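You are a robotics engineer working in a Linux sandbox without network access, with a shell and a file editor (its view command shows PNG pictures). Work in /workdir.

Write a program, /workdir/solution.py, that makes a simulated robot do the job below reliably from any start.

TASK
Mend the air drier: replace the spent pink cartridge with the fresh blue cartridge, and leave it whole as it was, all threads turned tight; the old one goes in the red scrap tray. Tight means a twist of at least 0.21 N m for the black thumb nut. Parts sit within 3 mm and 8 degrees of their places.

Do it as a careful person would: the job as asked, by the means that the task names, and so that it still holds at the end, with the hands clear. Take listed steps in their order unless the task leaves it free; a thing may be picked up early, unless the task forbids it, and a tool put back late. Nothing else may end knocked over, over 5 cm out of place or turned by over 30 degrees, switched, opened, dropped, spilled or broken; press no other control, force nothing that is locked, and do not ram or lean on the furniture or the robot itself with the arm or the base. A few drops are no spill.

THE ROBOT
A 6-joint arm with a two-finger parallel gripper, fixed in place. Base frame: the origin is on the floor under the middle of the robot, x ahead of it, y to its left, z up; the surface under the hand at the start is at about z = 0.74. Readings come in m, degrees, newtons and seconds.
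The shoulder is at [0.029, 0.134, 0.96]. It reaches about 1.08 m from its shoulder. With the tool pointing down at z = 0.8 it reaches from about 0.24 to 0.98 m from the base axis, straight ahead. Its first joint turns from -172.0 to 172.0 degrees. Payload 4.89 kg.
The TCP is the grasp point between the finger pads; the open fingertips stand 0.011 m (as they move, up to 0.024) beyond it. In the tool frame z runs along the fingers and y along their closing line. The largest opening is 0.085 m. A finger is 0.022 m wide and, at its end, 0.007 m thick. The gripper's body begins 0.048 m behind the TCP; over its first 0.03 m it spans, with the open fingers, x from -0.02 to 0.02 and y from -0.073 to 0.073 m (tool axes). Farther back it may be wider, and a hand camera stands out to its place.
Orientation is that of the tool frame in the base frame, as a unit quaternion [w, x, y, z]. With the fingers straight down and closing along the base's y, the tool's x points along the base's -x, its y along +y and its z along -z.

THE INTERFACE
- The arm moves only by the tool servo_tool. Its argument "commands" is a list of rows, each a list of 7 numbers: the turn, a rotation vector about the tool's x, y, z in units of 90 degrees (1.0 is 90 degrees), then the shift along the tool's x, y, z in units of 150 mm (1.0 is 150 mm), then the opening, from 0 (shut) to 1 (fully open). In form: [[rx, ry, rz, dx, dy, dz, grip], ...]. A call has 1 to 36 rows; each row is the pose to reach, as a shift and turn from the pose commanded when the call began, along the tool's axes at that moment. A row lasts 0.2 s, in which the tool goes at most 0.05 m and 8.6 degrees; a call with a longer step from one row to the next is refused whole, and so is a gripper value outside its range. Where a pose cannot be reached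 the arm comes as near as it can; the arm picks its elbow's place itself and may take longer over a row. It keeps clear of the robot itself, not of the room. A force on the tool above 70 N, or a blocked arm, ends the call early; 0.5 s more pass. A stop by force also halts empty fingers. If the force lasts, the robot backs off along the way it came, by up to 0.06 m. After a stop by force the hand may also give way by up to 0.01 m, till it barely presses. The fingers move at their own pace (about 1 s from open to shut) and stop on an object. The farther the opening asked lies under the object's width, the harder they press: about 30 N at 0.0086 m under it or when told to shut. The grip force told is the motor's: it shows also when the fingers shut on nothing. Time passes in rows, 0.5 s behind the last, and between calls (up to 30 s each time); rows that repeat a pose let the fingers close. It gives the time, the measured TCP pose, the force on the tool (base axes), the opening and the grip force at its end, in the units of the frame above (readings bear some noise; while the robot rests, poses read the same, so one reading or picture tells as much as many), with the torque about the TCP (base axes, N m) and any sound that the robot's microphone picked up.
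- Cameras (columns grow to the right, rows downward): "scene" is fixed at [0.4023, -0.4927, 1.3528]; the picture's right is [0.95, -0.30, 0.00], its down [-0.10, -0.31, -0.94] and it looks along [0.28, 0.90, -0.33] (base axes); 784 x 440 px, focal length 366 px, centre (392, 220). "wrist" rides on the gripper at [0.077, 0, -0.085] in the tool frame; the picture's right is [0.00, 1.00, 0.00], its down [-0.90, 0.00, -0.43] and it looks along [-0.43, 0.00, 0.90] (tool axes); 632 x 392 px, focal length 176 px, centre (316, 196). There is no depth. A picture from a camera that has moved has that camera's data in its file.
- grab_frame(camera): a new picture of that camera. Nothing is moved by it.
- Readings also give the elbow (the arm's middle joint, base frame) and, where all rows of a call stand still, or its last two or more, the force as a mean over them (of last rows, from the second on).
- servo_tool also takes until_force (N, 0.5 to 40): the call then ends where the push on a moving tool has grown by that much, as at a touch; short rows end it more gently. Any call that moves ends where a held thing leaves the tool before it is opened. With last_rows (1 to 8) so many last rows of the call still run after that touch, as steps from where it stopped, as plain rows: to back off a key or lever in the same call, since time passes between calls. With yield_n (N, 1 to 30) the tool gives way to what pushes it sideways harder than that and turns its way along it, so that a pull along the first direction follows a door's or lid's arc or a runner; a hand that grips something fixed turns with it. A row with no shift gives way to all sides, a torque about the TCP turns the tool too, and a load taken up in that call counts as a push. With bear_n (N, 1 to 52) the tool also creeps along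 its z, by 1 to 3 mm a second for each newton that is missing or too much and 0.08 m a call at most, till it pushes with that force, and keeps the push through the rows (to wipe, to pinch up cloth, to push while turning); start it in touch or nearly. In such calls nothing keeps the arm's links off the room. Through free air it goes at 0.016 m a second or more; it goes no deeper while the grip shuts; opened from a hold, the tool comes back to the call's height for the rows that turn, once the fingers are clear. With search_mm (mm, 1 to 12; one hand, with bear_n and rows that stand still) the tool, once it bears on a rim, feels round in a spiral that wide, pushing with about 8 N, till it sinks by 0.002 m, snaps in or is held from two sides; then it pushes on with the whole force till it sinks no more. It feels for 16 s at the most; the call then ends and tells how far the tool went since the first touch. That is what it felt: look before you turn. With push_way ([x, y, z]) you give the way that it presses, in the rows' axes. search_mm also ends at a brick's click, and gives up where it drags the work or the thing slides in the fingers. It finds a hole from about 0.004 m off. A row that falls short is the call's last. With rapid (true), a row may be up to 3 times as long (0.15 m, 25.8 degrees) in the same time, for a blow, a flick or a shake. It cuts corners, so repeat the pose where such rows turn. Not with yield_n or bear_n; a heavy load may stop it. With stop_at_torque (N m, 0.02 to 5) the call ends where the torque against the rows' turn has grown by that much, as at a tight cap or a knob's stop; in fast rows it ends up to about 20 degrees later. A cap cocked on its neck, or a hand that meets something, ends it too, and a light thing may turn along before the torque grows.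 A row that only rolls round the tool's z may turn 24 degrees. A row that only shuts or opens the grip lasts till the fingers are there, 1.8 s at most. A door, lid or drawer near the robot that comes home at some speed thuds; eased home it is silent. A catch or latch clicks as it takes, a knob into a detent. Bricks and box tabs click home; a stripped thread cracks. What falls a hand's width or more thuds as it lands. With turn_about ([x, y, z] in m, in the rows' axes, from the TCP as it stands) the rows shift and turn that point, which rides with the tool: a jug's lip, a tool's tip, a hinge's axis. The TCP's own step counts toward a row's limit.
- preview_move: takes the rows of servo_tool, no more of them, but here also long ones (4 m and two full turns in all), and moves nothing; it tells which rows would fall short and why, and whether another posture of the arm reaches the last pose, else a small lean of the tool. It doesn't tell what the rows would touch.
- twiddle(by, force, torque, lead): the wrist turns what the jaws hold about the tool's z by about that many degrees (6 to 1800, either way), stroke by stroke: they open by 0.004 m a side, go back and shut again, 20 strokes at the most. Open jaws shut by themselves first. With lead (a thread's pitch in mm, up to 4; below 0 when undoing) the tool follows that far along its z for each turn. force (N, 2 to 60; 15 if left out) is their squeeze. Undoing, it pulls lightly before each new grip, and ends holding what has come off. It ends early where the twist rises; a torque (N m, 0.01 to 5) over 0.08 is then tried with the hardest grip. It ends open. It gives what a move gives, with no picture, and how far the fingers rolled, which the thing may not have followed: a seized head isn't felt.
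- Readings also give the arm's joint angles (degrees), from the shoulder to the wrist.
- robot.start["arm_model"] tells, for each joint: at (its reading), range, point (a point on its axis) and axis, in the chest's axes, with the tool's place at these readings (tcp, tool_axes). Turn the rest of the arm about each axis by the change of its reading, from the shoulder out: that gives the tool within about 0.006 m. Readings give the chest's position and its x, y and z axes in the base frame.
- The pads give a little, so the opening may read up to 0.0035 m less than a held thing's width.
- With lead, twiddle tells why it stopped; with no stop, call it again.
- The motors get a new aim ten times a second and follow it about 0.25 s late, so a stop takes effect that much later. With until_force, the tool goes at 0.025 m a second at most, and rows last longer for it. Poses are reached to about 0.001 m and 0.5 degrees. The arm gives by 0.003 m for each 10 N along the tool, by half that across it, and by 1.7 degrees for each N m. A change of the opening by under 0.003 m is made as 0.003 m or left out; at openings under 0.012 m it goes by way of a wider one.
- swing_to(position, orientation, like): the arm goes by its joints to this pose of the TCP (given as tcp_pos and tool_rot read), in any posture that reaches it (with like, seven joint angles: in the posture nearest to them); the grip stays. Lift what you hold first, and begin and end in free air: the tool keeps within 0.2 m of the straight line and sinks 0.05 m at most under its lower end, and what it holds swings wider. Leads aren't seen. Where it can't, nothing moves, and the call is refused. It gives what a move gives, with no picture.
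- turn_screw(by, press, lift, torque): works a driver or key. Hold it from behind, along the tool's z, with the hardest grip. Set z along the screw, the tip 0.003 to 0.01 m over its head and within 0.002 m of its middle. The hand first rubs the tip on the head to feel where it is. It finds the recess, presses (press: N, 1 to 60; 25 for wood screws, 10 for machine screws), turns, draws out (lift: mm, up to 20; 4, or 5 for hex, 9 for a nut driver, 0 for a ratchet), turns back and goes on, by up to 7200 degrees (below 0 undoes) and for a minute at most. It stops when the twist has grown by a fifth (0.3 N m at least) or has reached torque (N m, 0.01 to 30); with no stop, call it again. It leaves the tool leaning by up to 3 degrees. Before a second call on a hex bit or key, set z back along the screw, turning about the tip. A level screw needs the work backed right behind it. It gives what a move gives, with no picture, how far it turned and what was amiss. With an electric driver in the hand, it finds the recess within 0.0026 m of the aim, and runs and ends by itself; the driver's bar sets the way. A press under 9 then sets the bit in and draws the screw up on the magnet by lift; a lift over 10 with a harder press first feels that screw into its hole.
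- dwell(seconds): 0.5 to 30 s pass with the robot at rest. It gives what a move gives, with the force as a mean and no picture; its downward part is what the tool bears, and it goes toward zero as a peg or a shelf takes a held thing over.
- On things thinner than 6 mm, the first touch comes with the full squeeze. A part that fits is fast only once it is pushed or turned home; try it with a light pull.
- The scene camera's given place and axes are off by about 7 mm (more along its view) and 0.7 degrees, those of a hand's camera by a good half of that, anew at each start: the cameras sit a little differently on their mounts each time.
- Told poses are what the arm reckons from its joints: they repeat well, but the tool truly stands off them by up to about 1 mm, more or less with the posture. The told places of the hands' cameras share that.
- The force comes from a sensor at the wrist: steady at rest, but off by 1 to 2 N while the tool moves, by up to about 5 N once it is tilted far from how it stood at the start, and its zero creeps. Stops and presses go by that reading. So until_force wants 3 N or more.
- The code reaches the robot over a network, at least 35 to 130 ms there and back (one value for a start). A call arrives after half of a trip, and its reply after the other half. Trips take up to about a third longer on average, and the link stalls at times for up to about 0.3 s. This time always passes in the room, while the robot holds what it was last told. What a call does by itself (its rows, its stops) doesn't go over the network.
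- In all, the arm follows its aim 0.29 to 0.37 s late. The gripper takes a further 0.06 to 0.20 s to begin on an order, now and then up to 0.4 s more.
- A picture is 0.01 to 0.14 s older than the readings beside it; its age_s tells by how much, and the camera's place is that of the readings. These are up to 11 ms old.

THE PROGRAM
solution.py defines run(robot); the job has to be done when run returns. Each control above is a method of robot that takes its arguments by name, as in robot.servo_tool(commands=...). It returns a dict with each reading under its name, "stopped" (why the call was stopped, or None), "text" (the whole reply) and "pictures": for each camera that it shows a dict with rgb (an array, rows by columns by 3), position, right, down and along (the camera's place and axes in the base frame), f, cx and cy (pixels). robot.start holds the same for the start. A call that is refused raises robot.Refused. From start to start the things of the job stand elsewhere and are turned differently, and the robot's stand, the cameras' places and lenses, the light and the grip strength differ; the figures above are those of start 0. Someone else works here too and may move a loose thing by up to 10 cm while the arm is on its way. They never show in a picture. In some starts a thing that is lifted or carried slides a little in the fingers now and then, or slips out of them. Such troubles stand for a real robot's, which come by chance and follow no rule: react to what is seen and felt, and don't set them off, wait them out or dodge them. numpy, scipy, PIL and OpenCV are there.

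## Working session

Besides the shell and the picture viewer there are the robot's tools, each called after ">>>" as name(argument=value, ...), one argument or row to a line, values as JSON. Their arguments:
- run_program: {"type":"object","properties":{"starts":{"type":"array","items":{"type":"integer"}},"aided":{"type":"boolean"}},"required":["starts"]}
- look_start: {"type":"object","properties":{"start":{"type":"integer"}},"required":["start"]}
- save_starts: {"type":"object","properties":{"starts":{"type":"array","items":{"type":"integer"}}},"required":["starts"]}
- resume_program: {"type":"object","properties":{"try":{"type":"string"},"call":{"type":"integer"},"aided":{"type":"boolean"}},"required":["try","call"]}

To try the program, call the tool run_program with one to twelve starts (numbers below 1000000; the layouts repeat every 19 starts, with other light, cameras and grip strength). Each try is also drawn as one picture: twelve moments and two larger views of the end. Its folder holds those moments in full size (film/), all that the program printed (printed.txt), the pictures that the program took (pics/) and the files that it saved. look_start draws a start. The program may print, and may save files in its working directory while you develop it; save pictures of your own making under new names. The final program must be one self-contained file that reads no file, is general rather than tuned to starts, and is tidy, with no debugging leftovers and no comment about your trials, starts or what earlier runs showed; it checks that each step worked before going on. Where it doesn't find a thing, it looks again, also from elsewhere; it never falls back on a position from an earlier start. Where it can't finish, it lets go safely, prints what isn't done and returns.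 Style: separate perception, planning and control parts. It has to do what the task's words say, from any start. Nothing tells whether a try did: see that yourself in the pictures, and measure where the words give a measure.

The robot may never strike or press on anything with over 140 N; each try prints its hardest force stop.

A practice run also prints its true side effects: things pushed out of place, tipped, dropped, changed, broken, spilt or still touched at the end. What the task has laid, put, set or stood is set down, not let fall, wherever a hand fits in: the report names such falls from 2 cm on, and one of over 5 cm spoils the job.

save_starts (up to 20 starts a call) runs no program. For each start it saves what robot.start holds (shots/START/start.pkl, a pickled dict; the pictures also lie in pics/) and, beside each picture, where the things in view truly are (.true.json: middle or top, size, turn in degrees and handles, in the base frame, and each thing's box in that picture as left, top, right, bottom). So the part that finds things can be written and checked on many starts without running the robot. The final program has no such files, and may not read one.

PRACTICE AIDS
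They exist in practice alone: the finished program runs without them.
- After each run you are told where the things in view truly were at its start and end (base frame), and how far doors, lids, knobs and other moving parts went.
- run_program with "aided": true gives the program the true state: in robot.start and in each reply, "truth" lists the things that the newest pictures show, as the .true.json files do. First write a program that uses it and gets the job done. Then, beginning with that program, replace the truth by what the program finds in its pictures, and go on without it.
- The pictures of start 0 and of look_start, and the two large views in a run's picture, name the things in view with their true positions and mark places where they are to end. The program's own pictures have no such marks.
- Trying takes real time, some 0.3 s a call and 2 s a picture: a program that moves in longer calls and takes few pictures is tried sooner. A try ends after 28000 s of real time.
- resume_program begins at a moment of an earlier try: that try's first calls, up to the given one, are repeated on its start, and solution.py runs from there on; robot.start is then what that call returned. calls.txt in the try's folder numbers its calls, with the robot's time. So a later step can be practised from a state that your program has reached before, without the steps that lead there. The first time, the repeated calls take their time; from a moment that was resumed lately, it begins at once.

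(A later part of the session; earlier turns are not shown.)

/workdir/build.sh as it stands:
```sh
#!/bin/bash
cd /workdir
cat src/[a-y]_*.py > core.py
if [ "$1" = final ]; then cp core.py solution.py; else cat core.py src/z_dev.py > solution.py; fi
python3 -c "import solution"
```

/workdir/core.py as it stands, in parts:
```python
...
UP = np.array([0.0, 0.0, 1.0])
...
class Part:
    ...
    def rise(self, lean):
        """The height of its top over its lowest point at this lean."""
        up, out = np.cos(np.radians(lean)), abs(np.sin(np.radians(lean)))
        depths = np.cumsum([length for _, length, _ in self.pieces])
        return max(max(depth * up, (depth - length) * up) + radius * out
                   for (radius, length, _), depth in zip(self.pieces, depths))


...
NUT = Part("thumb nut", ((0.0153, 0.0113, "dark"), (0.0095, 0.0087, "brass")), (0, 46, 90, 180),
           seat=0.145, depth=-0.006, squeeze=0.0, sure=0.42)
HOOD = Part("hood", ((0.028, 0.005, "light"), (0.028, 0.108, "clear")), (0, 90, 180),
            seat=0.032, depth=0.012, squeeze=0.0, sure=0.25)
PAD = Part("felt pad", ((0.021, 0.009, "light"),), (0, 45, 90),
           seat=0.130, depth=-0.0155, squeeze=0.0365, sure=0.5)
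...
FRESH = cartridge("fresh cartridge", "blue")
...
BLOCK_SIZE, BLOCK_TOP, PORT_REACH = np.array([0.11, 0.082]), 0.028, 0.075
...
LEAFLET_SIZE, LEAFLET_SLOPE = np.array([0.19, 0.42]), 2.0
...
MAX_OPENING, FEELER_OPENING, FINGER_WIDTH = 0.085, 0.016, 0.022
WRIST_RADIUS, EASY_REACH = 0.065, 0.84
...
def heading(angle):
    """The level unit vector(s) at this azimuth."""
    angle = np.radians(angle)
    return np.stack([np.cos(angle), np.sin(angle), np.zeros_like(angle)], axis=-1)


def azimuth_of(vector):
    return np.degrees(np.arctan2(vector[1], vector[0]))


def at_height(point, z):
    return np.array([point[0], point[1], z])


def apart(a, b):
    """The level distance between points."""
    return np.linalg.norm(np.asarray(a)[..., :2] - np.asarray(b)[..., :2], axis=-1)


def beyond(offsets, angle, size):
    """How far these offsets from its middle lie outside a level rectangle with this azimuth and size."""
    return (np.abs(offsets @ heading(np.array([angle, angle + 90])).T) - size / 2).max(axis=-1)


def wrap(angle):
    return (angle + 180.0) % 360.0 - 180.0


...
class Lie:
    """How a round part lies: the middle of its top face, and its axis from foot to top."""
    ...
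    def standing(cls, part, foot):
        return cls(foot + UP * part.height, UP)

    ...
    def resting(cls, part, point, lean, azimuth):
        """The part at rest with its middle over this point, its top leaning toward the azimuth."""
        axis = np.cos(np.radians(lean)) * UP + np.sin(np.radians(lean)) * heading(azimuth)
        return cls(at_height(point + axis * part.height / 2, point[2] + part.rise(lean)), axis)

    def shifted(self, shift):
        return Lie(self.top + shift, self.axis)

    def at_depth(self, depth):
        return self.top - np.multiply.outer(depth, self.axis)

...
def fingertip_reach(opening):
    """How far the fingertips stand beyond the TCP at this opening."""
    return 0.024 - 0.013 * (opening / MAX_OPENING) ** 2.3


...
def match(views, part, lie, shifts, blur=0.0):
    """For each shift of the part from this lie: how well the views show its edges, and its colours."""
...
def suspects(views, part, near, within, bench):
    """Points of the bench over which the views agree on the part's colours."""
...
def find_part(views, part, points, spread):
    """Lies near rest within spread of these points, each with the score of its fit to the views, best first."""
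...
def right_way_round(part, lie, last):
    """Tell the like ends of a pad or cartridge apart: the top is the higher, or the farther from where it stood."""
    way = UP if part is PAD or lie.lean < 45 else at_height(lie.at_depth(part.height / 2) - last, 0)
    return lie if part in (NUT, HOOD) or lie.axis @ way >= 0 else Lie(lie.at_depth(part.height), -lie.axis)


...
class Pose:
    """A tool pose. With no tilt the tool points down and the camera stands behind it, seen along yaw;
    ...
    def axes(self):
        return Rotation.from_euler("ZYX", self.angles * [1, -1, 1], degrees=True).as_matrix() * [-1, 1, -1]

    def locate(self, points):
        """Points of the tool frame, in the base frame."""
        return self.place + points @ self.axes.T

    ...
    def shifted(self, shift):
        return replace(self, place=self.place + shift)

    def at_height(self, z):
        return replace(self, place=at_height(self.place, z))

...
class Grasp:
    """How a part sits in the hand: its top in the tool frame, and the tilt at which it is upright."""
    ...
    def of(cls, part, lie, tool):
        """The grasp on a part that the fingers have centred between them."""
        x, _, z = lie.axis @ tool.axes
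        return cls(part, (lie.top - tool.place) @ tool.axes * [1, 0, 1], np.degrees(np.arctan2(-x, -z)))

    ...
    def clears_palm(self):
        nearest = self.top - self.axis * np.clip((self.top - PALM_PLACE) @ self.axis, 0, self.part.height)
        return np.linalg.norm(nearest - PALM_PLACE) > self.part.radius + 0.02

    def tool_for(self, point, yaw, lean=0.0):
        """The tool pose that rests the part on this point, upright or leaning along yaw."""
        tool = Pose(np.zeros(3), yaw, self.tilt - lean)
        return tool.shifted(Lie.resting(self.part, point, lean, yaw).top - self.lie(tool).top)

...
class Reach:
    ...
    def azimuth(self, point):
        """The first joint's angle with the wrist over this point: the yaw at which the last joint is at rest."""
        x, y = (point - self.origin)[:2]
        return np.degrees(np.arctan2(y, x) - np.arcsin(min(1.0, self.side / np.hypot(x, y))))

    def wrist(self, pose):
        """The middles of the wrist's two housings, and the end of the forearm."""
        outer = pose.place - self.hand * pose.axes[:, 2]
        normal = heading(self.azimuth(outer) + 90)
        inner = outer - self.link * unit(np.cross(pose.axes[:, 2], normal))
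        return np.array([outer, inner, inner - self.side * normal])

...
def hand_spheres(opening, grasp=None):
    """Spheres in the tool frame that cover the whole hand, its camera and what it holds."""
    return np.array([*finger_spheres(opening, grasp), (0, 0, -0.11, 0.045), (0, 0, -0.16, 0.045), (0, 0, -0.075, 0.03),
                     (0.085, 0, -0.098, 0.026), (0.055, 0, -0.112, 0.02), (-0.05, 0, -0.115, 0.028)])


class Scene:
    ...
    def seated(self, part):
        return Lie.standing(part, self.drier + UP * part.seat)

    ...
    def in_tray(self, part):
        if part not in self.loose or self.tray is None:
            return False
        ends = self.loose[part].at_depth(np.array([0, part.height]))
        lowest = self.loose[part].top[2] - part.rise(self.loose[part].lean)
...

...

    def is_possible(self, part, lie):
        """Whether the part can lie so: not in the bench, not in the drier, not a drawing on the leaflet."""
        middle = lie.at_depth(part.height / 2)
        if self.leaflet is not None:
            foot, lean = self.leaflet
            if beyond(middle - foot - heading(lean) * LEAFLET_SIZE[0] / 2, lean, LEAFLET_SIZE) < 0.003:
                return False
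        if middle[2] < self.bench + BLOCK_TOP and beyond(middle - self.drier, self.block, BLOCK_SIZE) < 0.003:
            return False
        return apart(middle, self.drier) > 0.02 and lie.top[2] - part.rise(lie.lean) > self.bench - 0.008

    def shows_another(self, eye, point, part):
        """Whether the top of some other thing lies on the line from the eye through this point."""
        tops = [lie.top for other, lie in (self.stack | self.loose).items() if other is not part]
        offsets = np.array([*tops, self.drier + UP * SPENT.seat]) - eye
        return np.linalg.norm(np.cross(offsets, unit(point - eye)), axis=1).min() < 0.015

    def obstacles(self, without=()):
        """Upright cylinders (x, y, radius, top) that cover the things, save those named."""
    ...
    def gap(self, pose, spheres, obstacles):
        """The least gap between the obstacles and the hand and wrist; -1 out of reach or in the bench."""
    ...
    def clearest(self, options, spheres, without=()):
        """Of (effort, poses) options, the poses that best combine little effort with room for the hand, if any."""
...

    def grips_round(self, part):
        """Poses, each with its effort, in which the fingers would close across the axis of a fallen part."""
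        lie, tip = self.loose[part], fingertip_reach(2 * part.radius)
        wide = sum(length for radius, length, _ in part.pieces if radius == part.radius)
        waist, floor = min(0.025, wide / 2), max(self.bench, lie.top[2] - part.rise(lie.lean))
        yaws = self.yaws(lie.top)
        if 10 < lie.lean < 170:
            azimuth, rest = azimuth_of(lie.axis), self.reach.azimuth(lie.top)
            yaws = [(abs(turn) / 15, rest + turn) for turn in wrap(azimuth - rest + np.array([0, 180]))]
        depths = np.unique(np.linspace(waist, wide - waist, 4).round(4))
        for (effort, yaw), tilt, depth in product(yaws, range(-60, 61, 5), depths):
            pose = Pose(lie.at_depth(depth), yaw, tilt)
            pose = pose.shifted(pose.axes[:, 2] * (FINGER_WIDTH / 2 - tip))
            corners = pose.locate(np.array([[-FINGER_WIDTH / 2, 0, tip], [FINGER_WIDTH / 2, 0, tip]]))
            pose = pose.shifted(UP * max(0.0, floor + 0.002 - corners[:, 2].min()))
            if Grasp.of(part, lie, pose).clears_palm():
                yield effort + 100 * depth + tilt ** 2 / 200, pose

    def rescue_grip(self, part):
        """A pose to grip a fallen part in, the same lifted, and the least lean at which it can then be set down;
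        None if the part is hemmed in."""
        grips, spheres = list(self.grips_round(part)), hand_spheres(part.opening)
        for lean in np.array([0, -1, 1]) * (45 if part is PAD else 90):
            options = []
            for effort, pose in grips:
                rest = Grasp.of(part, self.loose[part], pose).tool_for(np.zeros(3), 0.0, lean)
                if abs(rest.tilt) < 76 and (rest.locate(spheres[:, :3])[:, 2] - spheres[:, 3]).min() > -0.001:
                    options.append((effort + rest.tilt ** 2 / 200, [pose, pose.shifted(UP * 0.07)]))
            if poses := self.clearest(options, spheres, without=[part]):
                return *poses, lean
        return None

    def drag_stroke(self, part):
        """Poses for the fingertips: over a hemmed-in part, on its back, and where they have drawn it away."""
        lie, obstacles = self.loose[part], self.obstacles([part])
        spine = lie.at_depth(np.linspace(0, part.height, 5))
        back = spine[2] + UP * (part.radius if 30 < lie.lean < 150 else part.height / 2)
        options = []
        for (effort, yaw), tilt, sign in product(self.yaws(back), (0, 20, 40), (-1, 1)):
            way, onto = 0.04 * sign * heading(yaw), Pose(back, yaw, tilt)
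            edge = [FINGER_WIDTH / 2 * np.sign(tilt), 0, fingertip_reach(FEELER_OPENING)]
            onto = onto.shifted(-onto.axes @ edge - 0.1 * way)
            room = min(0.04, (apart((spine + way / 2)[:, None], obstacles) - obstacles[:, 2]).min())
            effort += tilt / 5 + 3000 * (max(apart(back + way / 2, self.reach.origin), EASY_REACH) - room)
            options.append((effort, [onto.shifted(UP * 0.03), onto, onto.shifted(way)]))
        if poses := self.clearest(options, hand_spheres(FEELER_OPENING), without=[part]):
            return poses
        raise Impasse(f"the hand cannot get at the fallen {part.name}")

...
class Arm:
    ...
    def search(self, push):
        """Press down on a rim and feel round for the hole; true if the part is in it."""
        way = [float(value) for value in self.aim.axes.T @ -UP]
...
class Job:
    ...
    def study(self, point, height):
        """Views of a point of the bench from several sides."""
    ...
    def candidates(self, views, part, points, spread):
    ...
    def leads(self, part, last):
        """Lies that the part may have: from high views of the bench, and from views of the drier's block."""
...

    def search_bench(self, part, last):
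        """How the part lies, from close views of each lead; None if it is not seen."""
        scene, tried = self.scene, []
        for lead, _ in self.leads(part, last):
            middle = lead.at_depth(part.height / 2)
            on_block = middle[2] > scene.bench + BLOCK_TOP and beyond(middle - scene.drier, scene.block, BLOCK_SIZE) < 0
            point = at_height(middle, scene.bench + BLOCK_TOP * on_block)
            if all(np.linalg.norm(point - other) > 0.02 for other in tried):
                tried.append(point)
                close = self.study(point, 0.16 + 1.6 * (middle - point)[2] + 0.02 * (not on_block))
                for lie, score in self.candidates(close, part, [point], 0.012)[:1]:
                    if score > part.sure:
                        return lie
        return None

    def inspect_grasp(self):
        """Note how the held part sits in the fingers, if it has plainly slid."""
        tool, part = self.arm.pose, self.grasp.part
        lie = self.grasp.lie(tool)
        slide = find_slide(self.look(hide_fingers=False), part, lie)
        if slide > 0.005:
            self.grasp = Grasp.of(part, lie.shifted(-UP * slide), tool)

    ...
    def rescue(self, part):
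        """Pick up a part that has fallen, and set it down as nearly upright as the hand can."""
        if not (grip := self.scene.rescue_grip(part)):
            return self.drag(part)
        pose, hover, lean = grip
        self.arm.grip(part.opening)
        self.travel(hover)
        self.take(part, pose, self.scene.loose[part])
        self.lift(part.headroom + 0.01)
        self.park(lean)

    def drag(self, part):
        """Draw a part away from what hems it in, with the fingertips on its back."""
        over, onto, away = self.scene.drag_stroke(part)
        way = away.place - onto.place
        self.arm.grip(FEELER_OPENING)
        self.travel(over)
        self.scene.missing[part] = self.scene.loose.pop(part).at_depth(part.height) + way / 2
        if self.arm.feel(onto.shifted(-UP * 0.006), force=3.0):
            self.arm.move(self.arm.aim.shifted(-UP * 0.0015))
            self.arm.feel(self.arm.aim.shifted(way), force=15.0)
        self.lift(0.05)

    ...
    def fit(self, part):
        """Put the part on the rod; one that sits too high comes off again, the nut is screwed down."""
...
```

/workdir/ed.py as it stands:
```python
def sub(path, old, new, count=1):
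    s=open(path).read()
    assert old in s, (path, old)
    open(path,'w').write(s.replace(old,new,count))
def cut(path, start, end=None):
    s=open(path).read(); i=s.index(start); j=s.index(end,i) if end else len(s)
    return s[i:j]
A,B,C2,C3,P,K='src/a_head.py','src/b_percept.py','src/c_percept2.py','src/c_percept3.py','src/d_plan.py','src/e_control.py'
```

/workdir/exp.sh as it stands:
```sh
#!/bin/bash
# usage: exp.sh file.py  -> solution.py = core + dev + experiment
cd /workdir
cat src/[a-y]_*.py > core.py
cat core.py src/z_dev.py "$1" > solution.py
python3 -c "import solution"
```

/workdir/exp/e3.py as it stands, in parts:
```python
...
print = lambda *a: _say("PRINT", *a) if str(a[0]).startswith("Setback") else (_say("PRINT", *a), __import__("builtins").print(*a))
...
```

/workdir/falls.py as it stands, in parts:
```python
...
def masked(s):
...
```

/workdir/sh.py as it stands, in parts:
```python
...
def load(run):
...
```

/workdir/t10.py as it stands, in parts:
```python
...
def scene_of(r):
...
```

View /workdir/pics/a.png

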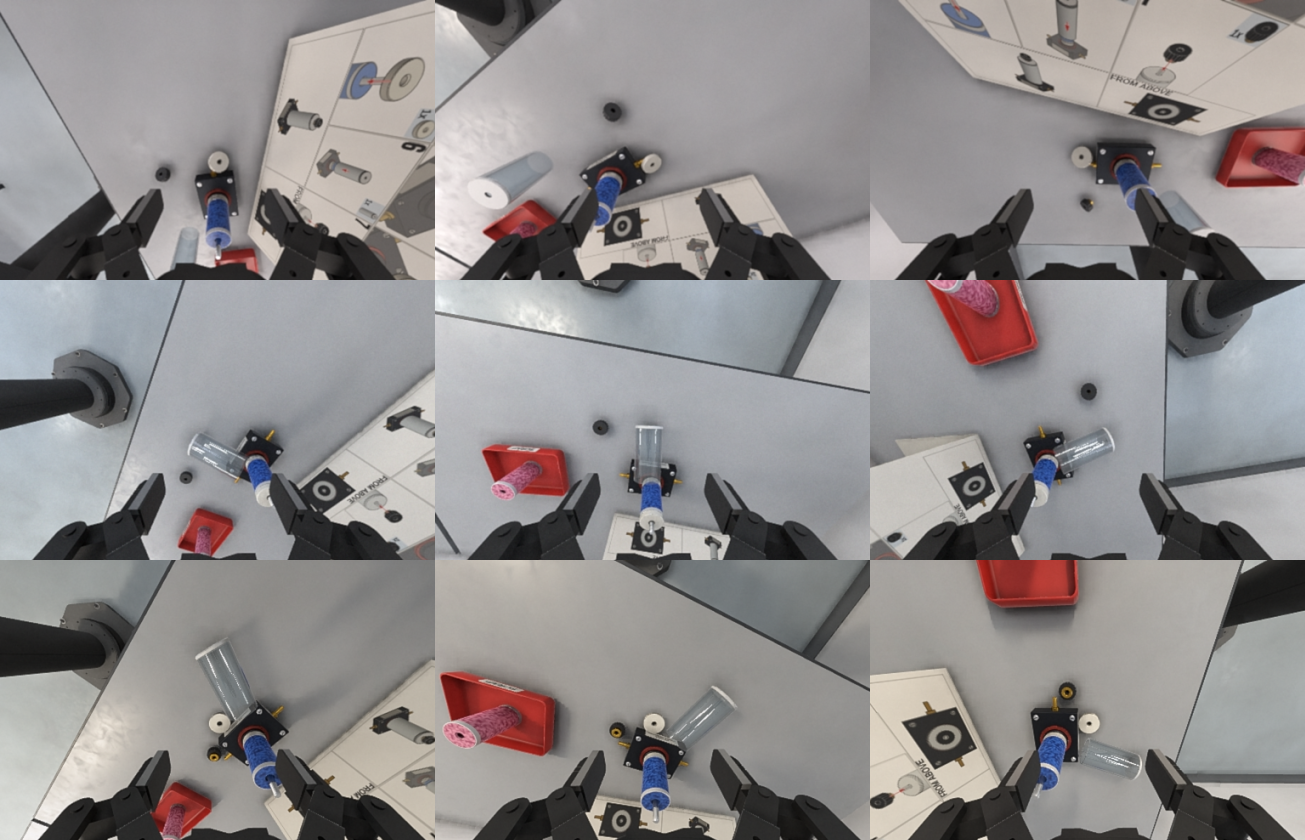

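```bash
cd /workdir && cat > t16.py <<'E'
from t10 import *
def explain(sc,part):
    grips, spheres = list(sc.grips_round(part)), hand_spheres(part.opening); ob=sc.obstacles([part])
    for e,p in sorted(grips,key=lambda g:(g[1].yaw,g[1].tilt))[::3]:
        g=Grasp.of(part,sc.loose[part],p); out=[]
        for lean in (0,-45,45):
            rest=g.tool_for(np.zeros(3),0.0,lean); out.append((round(rest.tilt),round(1000*(rest.locate(spheres[:,:3])[:,2]-spheres[:,3]).min())))
        c=np.vstack([p.locate(spheres[:,:3]),sc.reach.wrist(p)])[:,None]; r=np.append(spheres[:,3],[WRIST_RADIUS]*3)[:,None]
        G=np.hypot(np.maximum(apart(c,ob)-ob[:,2],0),np.maximum(c[...,2]-ob[:,3],0))-r
        i,j=np.unravel_index(G.argmin(),G.shape)
        print(round(p.yaw),p.tilt,round(1000*sc.gap(p,spheres,ob)),round(1000*sc.gap(p.shifted(UP*.07),spheres,ob)),'sph',i,'ob',np.round(ob[j]-[*sc.drier[:2],0,sc.bench],3),out)
if __name__=='__main__':
    sc,V,S=scene_of('022_start5'); S={s['n']:s for s in S}
    sc.stack={FRESH:sc.seated(FRESH)}; sc.loose={HOOD:Lie.standing(HOOD,np.array([.345,.603,sc.bench]))}
    sc.loose[NUT]=Lie.resting(NUT,np.array([.199,.737,sc.bench]),46,0)
    lie=find_part([masked(S[n]) for n in (205,207,209)],PAD,[np.array([.273,.831,sc.bench])],0.012)[0][0]
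    sc.loose[PAD]=right_way_round(PAD,lie,0); print(sc.loose[PAD],sc.block,sc.rescue_grip(PAD))
    explain(sc,PAD)
E
python3 t16.py
```

```text
Lie(top=array([0.27400074, 0.83355159, 0.75876682]), axis=array([0.14733852, 0.43778211, 0.88692626])) 135.0 None
-109 -60 -1000 -1000 sph 11 ob [0.    0.    0.021 0.13 ] [(-88, -65), (-43, 10), (-133, -141)]
-109 -45 -1000 -1000 sph 11 ob [0.    0.    0.021 0.13 ] [(-73, -30), (-28, 12), (-118, -111)]
-109 -30 -1000 -1000 sph 11 ob [0.    0.    0.021 0.13 ] [(-58, -5), (-13, 13), (-103, -85)]
-109 -15 -1000 -1000 sph 11 ob [0.    0.    0.021 0.13 ] [(-43, -5), (2, 13), (-88, -54)]
-109 0 -1000 -1000 sph 6 ob [-0.018  0.049  0.01   0.028] [(-28, -6), (17, 9), (-73, -20)]
-109 15 -1000 -1000 sph 6 ob [-0.018  0.049  0.01   0.028] [(-13, -2), (32, 9), (-58, 6)]
-109 30 -1000 -1000 sph 15 ob [0.008 0.207 0.012 0.06 ] [(2, 0), (47, 6), (-43, 8)]
-109 45 -1000 -1000 sph 18 ob [0.048 0.256 0.012 0.18 ] [(17, -1), (62, -30), (-28, 9)]
-109 60 -1000 -1000 sph 18 ob [0.027 0.29  0.012 0.18 ] [(32, -3), (77, -64), (-13, 11)]
71 -50 -1000 -1000 sph 18 ob [0.037 0.273 0.012 0.18 ] [(-22, -2), (23, 10), (-67, -5)]
71 -35 -1000 -1000 sph 0 ob [-0.01   0.057  0.01   0.028] [(-7, 0), (38, 8), (-52, 9)]
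71 -20 -1000 -1000 sph 0 ob [-0.01   0.057  0.01   0.028] [(8, -1), (53, -9), (-37, 9)]
71 -5 -4 21 sph 0 ob [-0.01   0.057  0.01   0.028] [(23, -5), (68, -45), (-22, 9)]
71 10 -4 12 sph 0 ob [-0.01   0.057  0.01   0.028] [(38, -6), (83, -78), (-7, 11)]
71 25 -13 2 sph 5 ob [0.    0.    0.021 0.13 ] [(53, -20), (98, -106), (8, 13)]
71 40 -20 -9 sph 5 ob [0.    0.    0.021 0.13 ] [(68, -55), (113, -127), (23, 12)]
71 55 -1000 -19 sph 5 ob [0.    0.    0.021 0.13 ] [(83, -88), (128, -140), (38, 10)]
```

```bash
cd /workdir && for r in runs/01[345]_*; do echo -n "$(basename $r):$(grep -c '^SETBACK.*has left' $r/dev.txt) "; done; echo; cat t12.py
```

```text
013_start15:1 013_start3:2 013_start4:1 013_start8:0 014_start1:1 014_start12:3 014_start13:0 014_start14:1 014_start16:2 014_start17:0 014_start18:0 014_start31:3 014_start40:0 014_start5:2 014_start7:3 014_start9:0 015_start12:0 015_start15:1 015_start16:1 015_start3:0 015_start31:0 015_start4:0 015_start5:2 015_start8:0 
from t10 import *
for r in sys.argv[1:]:
    sc,V,S=scene_of(r); d=sc.drier; sc.loose={}
    obs=sc.obstacles(['stack']); foot,lean=sc.leaflet
    print(r,'leaflet dist',round((foot-d)@heading(lean),3),'along',round((foot-d)@heading(lean+90),3),end=' ')
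    for part in (FRESH,HOOD,PAD):
        g=Grasp(part,np.array([0,0,-part.depth]),0.0)
        best=max((min(sc.gap(g.tool_for(d+UP*z,yaw),hand_spheres(part.opening),obs) for z in (part.seat,ROD_TOP+part.headroom)),yaw) for _,yaw in sc.yaws(d))
        print(part.name[:5],np.round(best[0],3),end=' ')
    P=Pose(d+UP*(0.12),sc.reach.azimuth(d)); W=sc.reach.wrist(P)
    print('wrist',[round(float((np.hypot(np.maximum(apart(w,obs)-obs[:,2],0),np.maximum(w[2]-obs[:,3],0))).min()-WRIST_RADIUS),3) for w in W])
```

```bash
cd /workdir && python3 - <<'E'
from ed import *
old=cut(P,"    def grips_round(self, part):","    def drag_stroke(self, part):")
new='''    def grips_round(self, part):
        """Poses, each with its effort, in which the fingers would close across the axis of a fallen part."""
        lie, tip = self.loose[part], fingertip_reach(2 * part.radius)
        wide = sum(length for radius, length, _ in part.pieces if radius == part.radius)
        waist, floor = min(0.025, wide / 2), max(self.bench, lie.top[2] - part.rise(lie.lean))
        rest = self.reach.azimuth(lie.top)
        for turn in wrap(azimuth_of(lie.axis) - rest + np.arange(0, 360, 15)):
            skew = abs(lie.axis @ heading(rest + turn + 90))
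            if skew > min(0.6, 0.03 / part.height):
                continue
            for tilt, depth in product(range(-60, 61, 5), np.unique(np.linspace(waist, wide - waist, 4).round(4))):
                pose = Pose(lie.at_depth(depth), rest + turn, tilt)
                pose = pose.shifted(pose.axes[:, 2] * (FINGER_WIDTH / 2 - tip))
                corners = pose.locate(np.array([[-FINGER_WIDTH / 2, 0, tip], [FINGER_WIDTH / 2, 0, tip]]))
                pose = pose.shifted(UP * max(0.0, floor + 0.002 - corners[:, 2].min()))
                if Grasp.of(part, lie, pose).clears_palm():
                    yield abs(turn) / 15 + 100 * depth + 300 * skew ** 2 + tilt ** 2 / 200, pose

    def rescue_grip(self, part, without=()):
        """A pose to grip a fallen part in, the same lifted, and the least lean at which it can then be set down;
        None if the part is hemmed in."""
        grips, spheres = list(self.grips_round(part)), hand_spheres(part.opening)
        for lean in np.array([0, -1, 1]) * (45 if part is PAD else 90):
            options = []
            for effort, pose in grips:
                rest = Grasp.of(part, self.loose[part], pose).tool_for(np.zeros(3), 0.0, lean)
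                if abs(rest.tilt) < 76 and (rest.locate(spheres[:, :3])[:, 2] - spheres[:, 3]).min() > -0.001:
                    options.append((effort + rest.tilt ** 2 / 200, [pose, pose.shifted(UP * 0.07)]))
            if poses := self.clearest(options, spheres, without=[part, *without]):
                return *poses, lean
        return None

    def hindrance(self, part):
        """A loose part that can be taken away to give the hand room at this hemmed-in one, if there is any."""
        others = (other for other in self.loose if other is not part and not self.in_tray(other))
        return next((other for other in others if self.rescue_grip(part, [other]) and self.rescue_grip(other)), None)

'''
sub(P,old,new)
sub(K,"""        if not (grip := self.scene.rescue_grip(part)):
            return self.drag(part)
""","""        if not (grip := self.scene.rescue_grip(part)):
            other = self.scene.hindrance(part)
            return self.rescue(other) if other else self.drag(part)
""")
sub(K,"onto.shifted(-UP * 0.006), force=3.0)","onto.shifted(-UP * 0.006))")
sub(A,'(0.028, 0.108, "clear")), (0, 90, 180),','(0.028, 0.108, "clear")), (0, 72, 90, 108, 180),')
E
./build.sh; cat > t17.py <<'E'
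from t16 import *
sc,V,S=scene_of('022_start5'); S={s['n']:s for s in S}
sc.stack={FRESH:sc.seated(FRESH)}; sc.loose={HOOD:Lie.standing(HOOD,np.array([.345,.603,sc.bench]))}
sc.loose[NUT]=Lie.resting(NUT,np.array([.199,.737,sc.bench]),46,0)
lie=find_part([masked(S[n]) for n in (205,207,209)],PAD,[np.array([.273,.831,sc.bench])],0.012)[0][0]
sc.loose[PAD]=right_way_round(PAD,lie,0); t=time.time(); print(sc.rescue_grip(PAD),time.time()-t)
sc,V,S=scene_of('022_start6'); S={s['n']:s for s in S}
sc.stack={FRESH:sc.seated(FRESH)}; sc.loose={}
W=[masked(S[n]) for n in (147,149,151)]
for p,xy in ((PAD,(.665,-.191)),(HOOD,(.683,-.11)),(NUT,(.648,-.264))):
    sc.loose[p]=right_way_round(p,find_part(W,p,[np.array([*xy,sc.bench])],0.012)[0][0],sc.drier)
t=time.time(); print(sc.rescue_grip(PAD), sc.hindrance(PAD),time.time()-t)
for p in (HOOD,NUT): print(p.name,sc.rescue_grip(PAD,[p]),sc.rescue_grip(p))
sc,V,S=scene_of('022_start7'); S={s['n']:s for s in S}
for ns in ((217,219,221),(223,225,227),(243,245,247),(249,251,253)):
    W=[masked(S[n]) for n in ns]; t=time.time()
    pts=[sc.drier,*suspects(W,HOOD,sc.drier,0.3,sc.bench)] if ns[0] in (217,243) else [np.array([.757,-.284,sc.bench])]
    print([(np.round(l.at_depth(.0565),3).tolist(),round(l.lean),round(s,2)) for l,s in find_part(W,HOOD,pts,0.024 if len(pts)>1 else 0.012)[:3]],time.time()-t)
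E
python3 t17.py
```

```text
(Pose(place=array([0.27155237, 0.83360672, 0.76663218]), yaw=np.float64(-48.601006038094496), tilt=15, roll=0.0), Pose(place=array([0.27155237, 0.83360672, 0.83663218]), yaw=np.float64(-48.601006038094496), tilt=15, roll=0.0), np.int64(0)) 0.11141848564147949
None Part(name='hood', pieces=((0.028, 0.005, 'light'), (0.028, 0.108, 'clear')), leans=(0, 72, 90, 108, 180), seat=0.032, depth=0.012, squeeze=0.0, sure=0.25) 1.336890697479248
hood (Pose(place=array([ 0.66278562, -0.18878861,  0.76582693]), yaw=np.float64(-44.18600383634579), tilt=15, roll=0.0), Pose(place=array([ 0.66278562, -0.18878861,  0.83582693]), yaw=np.float64(-44.18600383634579), tilt=15, roll=0.0), np.int64(0)) (Pose(place=array([ 0.66826169, -0.07492506,  0.77410789]), yaw=np.float64(-65.52134269603054), tilt=45, roll=0.0), Pose(place=array([ 0.66826169, -0.07492506,  0.84410789]), yaw=np.float64(-65.52134269603054), tilt=45, roll=0.0), np.int64(0))
thumb nut None (Pose(place=array([ 0.63912337, -0.26591161,  0.76550028]), yaw=np.float64(14.671014604385014), tilt=50, roll=0.0), Pose(place=array([ 0.63912337, -0.26591161,  0.83550028]), yaw=np.float64(14.671014604385014), tilt=50, roll=0.0), np.int64(-90))
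[([0.76, -0.277, 0.784], 108, np.float64(0.29)), ([0.76, -0.277, 0.784], 108, np.float64(0.29)), ([0.761, -0.271, 0.774], 96, np.float64(0.24))] 12.358065128326416
[([0.759, -0.279, 0.785], 109, np.float64(0.32)), ([0.76, -0.278, 0.783], 108, np.float64(0.31)), ([0.751, -0.28, 0.768], 91, np.float64(0.26))] 1.81014084815979
[([0.757, -0.282, 0.776], 98, np.float64(0.29)), ([0.756, -0.283, 0.781], 100, np.float64(0.29)), ([0.758, -0.282, 0.775], 99, np.float64(0.29))] 10.778114557266235
[([0.758, -0.285, 0.786], 108, np.float64(0.29)), ([0.755, -0.284, 0.771], 95, np.float64(0.24)), ([0.756, -0.277, 0.771], 91, np.float64(0.22))] 1.5910170078277588
```

```bash
cd /workdir && python3 - <<'E'
from ed import *
old=cut(K,"    def search_bench(self, part, last):","    def inspect_grasp(self):")
new='''    def search_bench(self, part, last):
        """How the part lies, from close views of each lead; None if it is not seen."""
        scene, tried, best = self.scene, [], (None, 0.85 * part.sure)
        for lead, _ in self.leads(part, last):
            middle = lead.at_depth(part.height / 2)
            on_block = scene.is_over_block(middle) and middle[2] > scene.bench + BLOCK_TOP
            point = at_height(middle, scene.bench + BLOCK_TOP * on_block)
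            if all(np.linalg.norm(point - other) > 0.02 for other in tried):
                tried.append(point)
                close = self.study(point, 0.16 + 1.6 * (middle - point)[2] + 0.02 * (not on_block))
                best = max([best, *self.candidates(close, part, [point], 0.012)], key=lambda fit: fit[1])
                if best[1] > part.sure:
                    break
        return best[0]

'''
sub(K,old,new)
old=cut(P,"    def is_possible(self, part, lie):","    def shows_another(")
new='''    def is_over_block(self, point):
        return beyond(point - self.drier, self.block, BLOCK_SIZE) < 0.003

    def is_possible(self, part, lie):
        """Whether the part can lie so: not in the bench, not in the drier, not a drawing on the leaflet."""
        middle = lie.at_depth(part.height / 2)
        if self.leaflet is not None:
            foot, lean = self.leaflet
            if beyond(middle - foot - heading(lean) * LEAFLET_SIZE[0] / 2, lean, LEAFLET_SIZE) < 0.003:
                return False
        if self.is_over_block(middle) and middle[2] < self.bench + BLOCK_TOP:
            return False
        return apart(middle, self.drier) > 0.02 and lie.top[2] - part.rise(lie.lean) > self.bench - 0.008

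'''
sub(P,old,new)
E
./exp.sh exp/e3.py
```

```text
(no output)
```

>>> run_program(
  starts=[5,6,7,10,11,12,13,14,15,16],
  aided=true,
)

```text
start 5: the program ran to its end; ended at 1524 s after 474 calls; force stops 0; side effects: none; picture: runs/023_start5/film.png
truly, at the start (base frame, m): red bowl seal middle [0.324, 0.762, 0.77], turned -45.0 degrees; fresh blue cartridge middle [0.109, 0.945, 0.782], turned 123.0 degrees; clear drier hood middle [0.324, 0.762, 0.828], turned -45.0 degrees; black thumb nut middle [0.324, 0.762, 0.895], turned -45.0 degrees; spent pink cartridge middle [0.324, 0.762, 0.828], turned -45.0 degrees; drier scrap top [0.543, 0.571, 0.744], turned -42.0 degrees
truly, at the end (base frame, m): red bowl seal middle [0.324, 0.762, 0.77], turned -45.0 degrees; fresh blue cartridge middle [0.324, 0.762, 0.828], turned 82.0 degrees; clear drier hood middle [0.323, 0.762, 0.828], turned -86.0 degrees; black thumb nut middle [0.324, 0.762, 0.895], turned 13.0 degrees; spent pink cartridge middle [0.544, 0.574, 0.786], turned -45.0 degrees; drier scrap top [0.543, 0.571, 0.744], turned -42.0 degrees; leaflet middle [0.436, 0.931, 0.873], turned -57.0 degrees
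The drier is mended.

start 6: the program ran to its end; ended at 1215 s after 352 calls; force stops 0; side effects: none; picture: runs/023_start6/film.png
truly, at the start (base frame, m): red bowl seal middle [0.727, -0.218, 0.77], turned -135.0 degrees; fresh blue cartridge middle [0.726, -0.096, 0.782], turned 125.0 degrees; clear drier hood middle [0.727, -0.218, 0.828], turned -135.0 degrees; black thumb nut middle [0.727, -0.218, 0.895], turned -135.0 degrees; spent pink cartridge middle [0.727, -0.218, 0.828], turned -135.0 degrees; drier scrap top [0.536, -0.437, 0.744], turned -132.0 degrees; red scrap tray middle [0.536, -0.437, 0.755], turned -132.0 degrees
truly, at the end (base frame, m): red bowl seal middle [0.727, -0.218, 0.77], turned -135.0 degrees; fresh blue cartridge middle [0.726, -0.218, 0.828], turned 134.0 degrees; clear drier hood middle [0.727, -0.218, 0.828], turned -124.0 degrees; black thumb nut middle [0.727, -0.218, 0.895], turned 51.0 degrees; spent pink cartridge middle [0.535, -0.438, 0.786], turned -132.0 degrees; drier scrap top [0.536, -0.437, 0.744], turned -132.0 degrees
The drier is mended.

start 7: the program ran to its end; ended at 1321 s after 418 calls; force stops 0; side effects: none; picture: runs/023_start7/film.png
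truly, at the start (base frame, m): red bowl seal middle [0.833, -0.324, 0.77], turned -135.0 degrees; fresh blue cartridge middle [0.942, -0.204, 0.782], turned -76.0 degrees; clear drier hood middle [0.833, -0.324, 0.828], turned -135.0 degrees; black thumb nut middle [0.833, -0.324, 0.895], turned -135.0 degrees; spent pink cartridge middle [0.833, -0.324, 0.828], turned -135.0 degrees; drier scrap top [0.642, -0.543, 0.744], turned -132.0 degrees
truly, at the end (base frame, m): red bowl seal middle [0.833, -0.324, 0.77], turned -135.0 degrees; fresh blue cartridge middle [0.832, -0.324, 0.828], turned 14.0 degrees; clear drier hood middle [0.834, -0.324, 0.828], turned -129.0 degrees; black thumb nut middle [0.833, -0.324, 0.895], turned -39.0 degrees; spent pink cartridge middle [0.641, -0.544, 0.786], turned -133.0 degrees; drier scrap top [0.642, -0.543, 0.744], turned -132.0 degrees
The drier is mended.

start 10: the program ran to its end; ended at 1011 s after 316 calls; force stops 0; side effects: drier nut on the floor; picture: runs/023_start10/film.png
truly, at the start (base frame, m): red bowl seal middle [0.762, -0.395, 0.77], turned -135.0 degrees; fresh blue cartridge middle [0.912, -0.206, 0.782], turned 22.0 degrees; clear drier hood middle [0.762, -0.395, 0.828], turned -135.0 degrees; black thumb nut middle [0.762, -0.395, 0.895], turned -135.0 degrees; spent pink cartridge middle [0.762, -0.395, 0.828], turned -135.0 degrees; drier scrap top [0.571, -0.614, 0.744], turned -132.0 degrees
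truly, at the end (base frame, m): red bowl seal middle [0.762, -0.395, 0.77], turned -135.0 degrees; fresh blue cartridge middle [0.762, -0.394, 0.828], turned 22.0 degrees; clear drier hood middle [0.763, -0.395, 0.829], turned -122.0 degrees; spent pink cartridge middle [0.57, -0.615, 0.786], turned -136.0 degrees; drier scrap top [0.571, -0.614, 0.744], turned -132.0 degrees
Stuck: the thumb nut cannot be found.
Not done: fit the thumb nut.

start 11: the program ran to its end; ended at 763 s after 238 calls; force stops 0; side effects: drier fresh on the floor; picture: runs/023_start11/film.png
truly, at the start (base frame, m): red bowl seal middle [0.833, -0.253, 0.77], turned -135.0 degrees; fresh blue cartridge middle [0.809, -0.067, 0.782], turned 40.0 degrees; clear drier hood middle [0.833, -0.253, 0.828], turned -135.0 degrees; black thumb nut middle [0.833, -0.253, 0.895], turned -135.0 degrees; spent pink cartridge middle [0.833, -0.253, 0.828], turned -135.0 degrees; drier scrap top [0.642, -0.472, 0.744], turned -132.0 degrees
truly, at the end (base frame, m): red bowl seal middle [0.833, -0.253, 0.77], turned -135.0 degrees; felt pad middle [0.833, -0.253, 0.781], turned -135.0 degrees; felt pad middle [0.563, -0.304, 0.744], turned -130.0 degrees; clear drier hood middle [0.828, -0.43, 0.768], turned 164.0 degrees; black thumb nut middle [0.712, -0.259, 0.753], turned 28.0 degrees; spent pink cartridge middle [0.641, -0.473, 0.786], turned 147.0 degrees; drier scrap top [0.642, -0.472, 0.744], turned -132.0 degrees
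Stuck: the fresh cartridge cannot be found.
Stuck: the drier is not ready for the felt pad.
Stuck: the drier is not ready for the hood.
Stuck: the drier is not ready for the thumb nut.
Not done: fit the fresh cartridge; fit the felt pad; fit the hood; fit the thumb nut.

start 12: the program ran to its end; ended at 1068 s after 322 calls; force stops 0; side effects: drier bowl on the floor; drier nut on the floor; picture: runs/023_start12/film.png
truly, at the start (base frame, m): red bowl seal middle [0.833, -0.253, 0.77], turned -135.0 degrees; fresh blue cartridge middle [0.967, -0.246, 0.782], turned 142.0 degrees; clear drier hood middle [0.833, -0.253, 0.828], turned -135.0 degrees; black thumb nut middle [0.833, -0.253, 0.895], turned -135.0 degrees; spent pink cartridge middle [0.833, -0.253, 0.828], turned -135.0 degrees; drier scrap top [0.642, -0.472, 0.744], turned -132.0 degrees
truly, at the end (base frame, m): red bowl seal middle [0.833, -0.253, 0.77], turned -135.0 degrees; fresh blue cartridge middle [0.833, -0.253, 0.828], turned -72.0 degrees; felt pad middle [0.833, -0.253, 0.874], turned -42.0 degrees; clear drier hood middle [0.495, -0.122, 0.028], turned -27.0 degrees; spent pink cartridge middle [0.642, -0.473, 0.786], turned -134.0 degrees; drier scrap top [0.642, -0.472, 0.744], turned -132.0 degrees
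Stuck: the hood cannot be found.
Stuck: the drier is not ready for the thumb nut.
Not done: fit the hood; fit the thumb nut.

start 13: the program ran to its end; ended at 871 s after 257 calls; force stops 0; side effects: drier bowl on the floor; picture: runs/023_start13/film.png
truly, at the start (base frame, m): red bowl seal middle [0.762, -0.182, 0.77], turned -135.0 degrees; fresh blue cartridge middle [0.949, 0.05, 0.782], turned 134.0 degrees; clear drier hood middle [0.762, -0.182, 0.828], turned -135.0 degrees; black thumb nut middle [0.762, -0.182, 0.895], turned -135.0 degrees; spent pink cartridge middle [0.762, -0.182, 0.828], turned -135.0 degrees; drier scrap top [0.571, -0.402, 0.744], turned -132.0 degrees; red scrap tray middle [0.571, -0.402, 0.755], turned -132.0 degrees
truly, at the end (base frame, m): red bowl seal middle [0.762, -0.182, 0.77], turned -135.0 degrees; felt pad middle [0.762, -0.182, 0.781], turned -135.0 degrees; fresh blue cartridge middle [0.762, -0.182, 0.828], turned 150.0 degrees; felt pad middle [0.763, -0.182, 0.874], turned -131.0 degrees; clear drier hood middle [0.58, 0.998, 0.028], turned -134.0 degrees; black thumb nut middle [0.773, -0.036, 0.75], turned 126.0 degrees; spent pink cartridge middle [0.571, -0.403, 0.786], turned -134.0 degrees; drier scrap top [0.571, -0.402, 0.744], turned -132.0 degrees
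Stuck: the hood cannot be found.
Stuck: the drier is not ready for the thumb nut.
Not done: fit the hood; fit the thumb nut.

start 14: the program ran to its end; ended at 1411 s after 449 calls; force stops 0; side effects: drier fresh was dropped, not set down; drier spent was dropped, not set down; drier bowl was dropped, not set down; picture: runs/023_start14/film.png
truly, at the start (base frame, m): red bowl seal middle [0.798, -0.218, 0.77], turned -135.0 degrees; fresh blue cartridge middle [0.925, -0.216, 0.782], turned 43.0 degrees; clear drier hood middle [0.798, -0.218, 0.828], turned -135.0 degrees; black thumb nut middle [0.798, -0.218, 0.895], turned -135.0 degrees; spent pink cartridge middle [0.798, -0.218, 0.828], turned -135.0 degrees; drier scrap top [0.607, -0.437, 0.744], turned -132.0 degrees
truly, at the end (base frame, m): red bowl seal middle [0.798, -0.218, 0.77], turned -135.0 degrees; fresh blue cartridge middle [0.797, -0.217, 0.828], turned -129.0 degrees; clear drier hood middle [0.798, -0.217, 0.828], turned -147.0 degrees; black thumb nut middle [0.798, -0.218, 0.895], turned 121.0 degrees; spent pink cartridge middle [0.605, -0.438, 0.786], turned -9.0 degrees; drier scrap top [0.605, -0.438, 0.744], turned -133.0 degrees
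The drier is mended.

start 15: the program ran to its end; ended at 1114 s after 337 calls; force stops 0; side effects: none; picture: runs/023_start15/film.png
truly, at the start (base frame, m): red bowl seal middle [0.727, -0.218, 0.77], turned -135.0 degrees; felt pad middle [0.727, -0.218, 0.781], turned -135.0 degrees; fresh blue cartridge middle [0.833, -0.084, 0.782], turned -91.0 degrees; felt pad middle [0.727, -0.218, 0.874], turned -135.0 degrees; clear drier hood middle [0.727, -0.218, 0.828], turned -135.0 degrees; black thumb nut middle [0.727, -0.218, 0.895], turned -135.0 degrees; spent pink cartridge middle [0.727, -0.218, 0.828], turned -135.0 degrees; drier scrap top [0.536, -0.437, 0.744], turned -132.0 degrees
truly, at the end (base frame, m): red bowl seal middle [0.727, -0.218, 0.77], turned -135.0 degrees; fresh blue cartridge middle [0.727, -0.218, 0.828], turned -98.0 degrees; clear drier hood middle [0.728, -0.217, 0.828], turned -134.0 degrees; black thumb nut middle [0.727, -0.218, 0.895], turned 109.0 degrees; spent pink cartridge middle [0.539, -0.437, 0.786], turned -140.0 degrees; drier scrap top [0.536, -0.437, 0.744], turned -132.0 degrees
The drier is mended.

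start 16: the program ran to its end; ended at 1445 s after 462 calls; force stops 0; side effects: none; picture: runs/023_start16/film.png
truly, at the start (base frame, m): red bowl seal middle [0.833, -0.253, 0.77], turned -135.0 degrees; fresh blue cartridge middle [0.956, -0.247, 0.782], turned 86.0 degrees; clear drier hood middle [0.833, -0.253, 0.828], turned -135.0 degrees; black thumb nut middle [0.833, -0.253, 0.895], turned -135.0 degrees; spent pink cartridge middle [0.833, -0.253, 0.828], turned -135.0 degrees; drier scrap top [0.642, -0.472, 0.744], turned -132.0 degrees
truly, at the end (base frame, m): red bowl seal middle [0.833, -0.253, 0.77], turned -135.0 degrees; fresh blue cartridge middle [0.833, -0.253, 0.828], turned -149.0 degrees; clear drier hood middle [0.834, -0.254, 0.828], turned -164.0 degrees; black thumb nut middle [0.833, -0.253, 0.895], turned 178.0 degrees; spent pink cartridge middle [0.64, -0.473, 0.786], turned -14.0 degrees; drier scrap top [0.641, -0.472, 0.744], turned -132.0 degrees
The drier is mended.
```

```bash
cd /workdir; python3 drops.py '023_*' | sed 's/\[Stuck: drier not ready[^]]*\]//g' | grep -v "^ *[0-9]* DROP [a-z]* r[0-9]* h[0-9]* \(rod \)\?$"
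```

```text
023_start5
  25 DROP nut r127 h56 nut(r87 z10 t180):e0/176 
  48 DROP hood r97 h90 hood(r191 z28 t90):e2/89 
  94 DROP pink r0 h184 rod blue(r282 z42 t0):e2/4 
  146 DROP blue r33 h195 blue(r147 z21 t90):e1/90 hood(r210 z57 t0):e1/2 rod 
  231 DROP pad r157 h20 pad(r180 z4 t0):e1/2 rod 
  271 DROP hood r99 h105 hood(r75 z28 t90):e2/90 DRAG hood(r76 z28 t90):e2/90 [fingers missed hood] hood(r81 z28 t90):e2/90 rod [fingers missed thumb nut] nut(r114 z10 t180):e0/178 
  391 DROP nut r153 h34 nut(r143 z10 t180):e1/176 nut(r167 z16 t90):e1/91 rod
023_start6
  25 DROP nut r111 h108 nut(r81 z16 t90):e1/86 
  160 DROP pad r206 h20 pad(r228 z4 t0):e1/2 rod 
  201 DROP hood r65 h189 hood(r141 z28 t90):e1/90 hood(r181 z57 t0):e2/2 rod 
  269 DROP nut r109 h46 nut(r97 z16 t90):e1/89 nut(r156 z16 t90):e2/89 rod
023_start7
  25 DROP nut r161 h21 nut(r158 z9 t0):e1/8 
  73 DROP pad r31 h180 pad(r103 z3 t0):e1/1 
  126 DROP blue r95 h66 blue(r151 z20 t90):e1/90 blue(r244 z20 t90):e1/89 rod 
  206 DROP pad r0 h180 pad(r188 z3 t180):e2/3 rod 
  295 DROP nut r26 h180 nut(r72 z9 t0):e1/13 nut(r185 z9 t180):e1/177 nut(r165 z15 t90):e1/89 rod
023_start10
  23 DROP nut r0 h180 rod nut(r1571 z-725 t90):NONE 
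  163 DROP blue r105 h73 blue(r121 z41 t0):e2/3 rod 
  204 DROP pad r71 h170 pad(r84 z15 t41):e2/38 pad(r169 z3 t0):e2/1 rod 
  269 DROP hood r112 h65 hood(r217 z27 t90):e1/89 rod [Stuck: thumb nut cannot be found.]
023_start11
  25 DROP nut r132 h48 nut(r121 z13 t46):e1/41 
  48 DROP hood r92 h137 hood(r171 z28 t90):e1/89 
  95 DROP pink r88 h95 pink(r399 z21 t90):e2/92 pink(r177 z21 t90):e1/89 
  173 DROP blue r79 h105 blue(r498 z-719 t90):NONE [Stuck: fresh cartridge cannot be found.]   
023_start12
  25 DROP nut r57 h170 nut(r419 z-728 t46):e886/13 
  83 DROP hood r120 h60 hood(r363 z-713 t90):NONE 
  149 DROP pad r94 h71 pad(r91 z3 t0):e1/1 
  199 DROP blue r49 h191 blue(r115 z20 t90):e0/90 blue(r206 z20 t90):e1/90 rod 
  283 DROP pad r9 h180 pad(r125 z3 t0):e1/2 rod [Stuck: hood cannot be found.] 
023_start13
  25 DROP nut r156 h20 nut(r147 z10 t0):e1/9 
  48 DROP hood r66 h185 hood(r1194 z-712 t90):NONE 
  133 DROP pad r91 h85 pad(r90 z4 t0):e1/2 
  182 DROP blue r158 h35 blue(r188 z42 t0):e3/4 rod 
  223 DROP pad r81 h95 pad(r90 z4 t0):e0/5 rod [Stuck: hood cannot be found.] 
023_start14
  25 DROP nut r85 h160 nut(r326 z16 t90):e1/89 
  104 DROP pad r28 h181 pad(r100 z4 t0):e2/4 
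  130 DROP pink r85 h118 pink(r242 z21 t90):e1/91 DRAG pink(r230 z21 t90):e2/90 
  205 DROP blue r0 h193 blue(r123 z21 t90):e0/91 blue(r154 z21 t90):e0/90 rod 
  289 DROP pad r20 h179 pad(r42 z37 t166):e1/17 rod 
  353 DROP hood r1 h193 rod DRAG nut(r322 z16 t90):e2/88 
  391 DROP nut r189 h37 nut(r185 z16 t90):e2/87 rod
023_start15
  25 DROP nut r144 h21 nut(r153 z9 t0):e1/6 
  75 DROP pad r121 h60 pad(r111 z3 t0):e1/3 
  97 DROP pink r99 h80 pink(r121 z20 t90):e1/89 
  148 DROP blue r61 h167 blue(r126 z41 t0):e2/3 rod 
  189 DROP pad r93 h83 pad(r99 z3 t0):e2/3 rod 
  250 DROP nut r28 h181 nut(r218 z9 t180):e2/179 nut(r142 z15 t90):e2/87 rod
023_start16
  25 DROP nut r72 h166 nut(r297 z10 t180):e1/178 
  98 DROP pad r94 h70 pad(r90 z4 t0):e2/3 
  120 DROP pink r98 h81 pink(r194 z21 t90):e1/90 
  173 DROP blue r65 h102 blue(r124 z21 t90):e1/91 blue(r175 z21 t90):e1/90 rod 
  253 DROP pad r27 h180 pad(r48 z34 t11):e1/11 rod 
  311 DROP hood r89 h150 hood(r168 z28 t90):e1/90 hood(r171 z57 t0):e1/2 rod 
  379 DROP nut r119 h35 nut(r165 z10 t180):e0/179 nut(r169 z16 t90):e1/90 rod
```

```bash
cd /workdir && cat > t18.py <<'E'
import sys,glob,re,ast,numpy as np,pickle,json
SH={"thumb nut":"nut","hood":"hood","felt pad":"pad","spent cartridge":"pink","fresh cartridge":"blue"}
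rows=[]
for d in sorted(sum((glob.glob('runs/'+p) for p in ('016_*','018_*','022_*','023_*')),[])):
    L=open(d+'/dev.txt').read().split('\n'); dr=np.array(re.search(r'drier \[(.*?)\]','\n'.join(L[-3:]))[1].split(),float)
    n=int(d.split('start')[1])%19
    T=json.load(open(glob.glob(f'shots/{n}/pics/*scene.true.json')[0])); T=T if isinstance(T,list) else T.get('things')
    t=[x for x in T if 'hood' in x['name']]
    turn=[v for k,v in t[0].items() if 'turn' in k or 'yaw' in k][0] if t else None
    if turn is None: continue
    a=np.radians(turn+90); back=np.array([np.cos(a),np.sin(a),0]); side=np.array([-back[1],back[0],0])
    cur=None; last={}
    for l in L:
        if l.startswith('      T'):
            for nm,c,tl in ast.literal_eval(l[8:]):
                c=np.array(c)-dr
                if nm=='pad' and np.hypot(*c[:2])<.004 and abs(c[2]-.041)<.003: continue
                last[nm]=c
        elif l.startswith('DROP'):
            m=re.match(r'DROP (.*?) \[(.*?)\]',l); cur=(SH[m[1]],np.array(m[2].split(),float))
        elif l.startswith('FOUND') and cur:
            c=last[cur[0]]; p=cur[1]
            rows.append((cur[0],p@back,p@side,p[2],c@back,c@side,c[2])); cur=None
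pickle.dump(rows,open('drops.pkl','wb')); print(len(rows))
import cv2
ims=[]
for names in (('nut',),('hood',),('pink','blue')):
    im=np.full((560,640,3),255,np.uint8); P=lambda b,s:(int(320-s*700),int(230-b*700))
    cv2.rectangle(im,P(.041,.055),P(-.041,-.055),(0,0,0),1)
    for nm,b,s,h,b2,s2,z in rows:
        if nm in names:
            col=(0,0,255) if z<-0.1 else ((200,100,0) if h>0.09 else (0,160,0))
            cv2.circle(im,P(b,s),3,col,-1); cv2.line(im,P(b,s),P(b2,s2),col,1)
    cv2.putText(im,str(names),(5,20),0,.6,(0,0,0),1); ims.append(im)
cv2.imwrite('pics/a.png',np.hstack(ims))
E
python3 t18.py
```

```text
267
```

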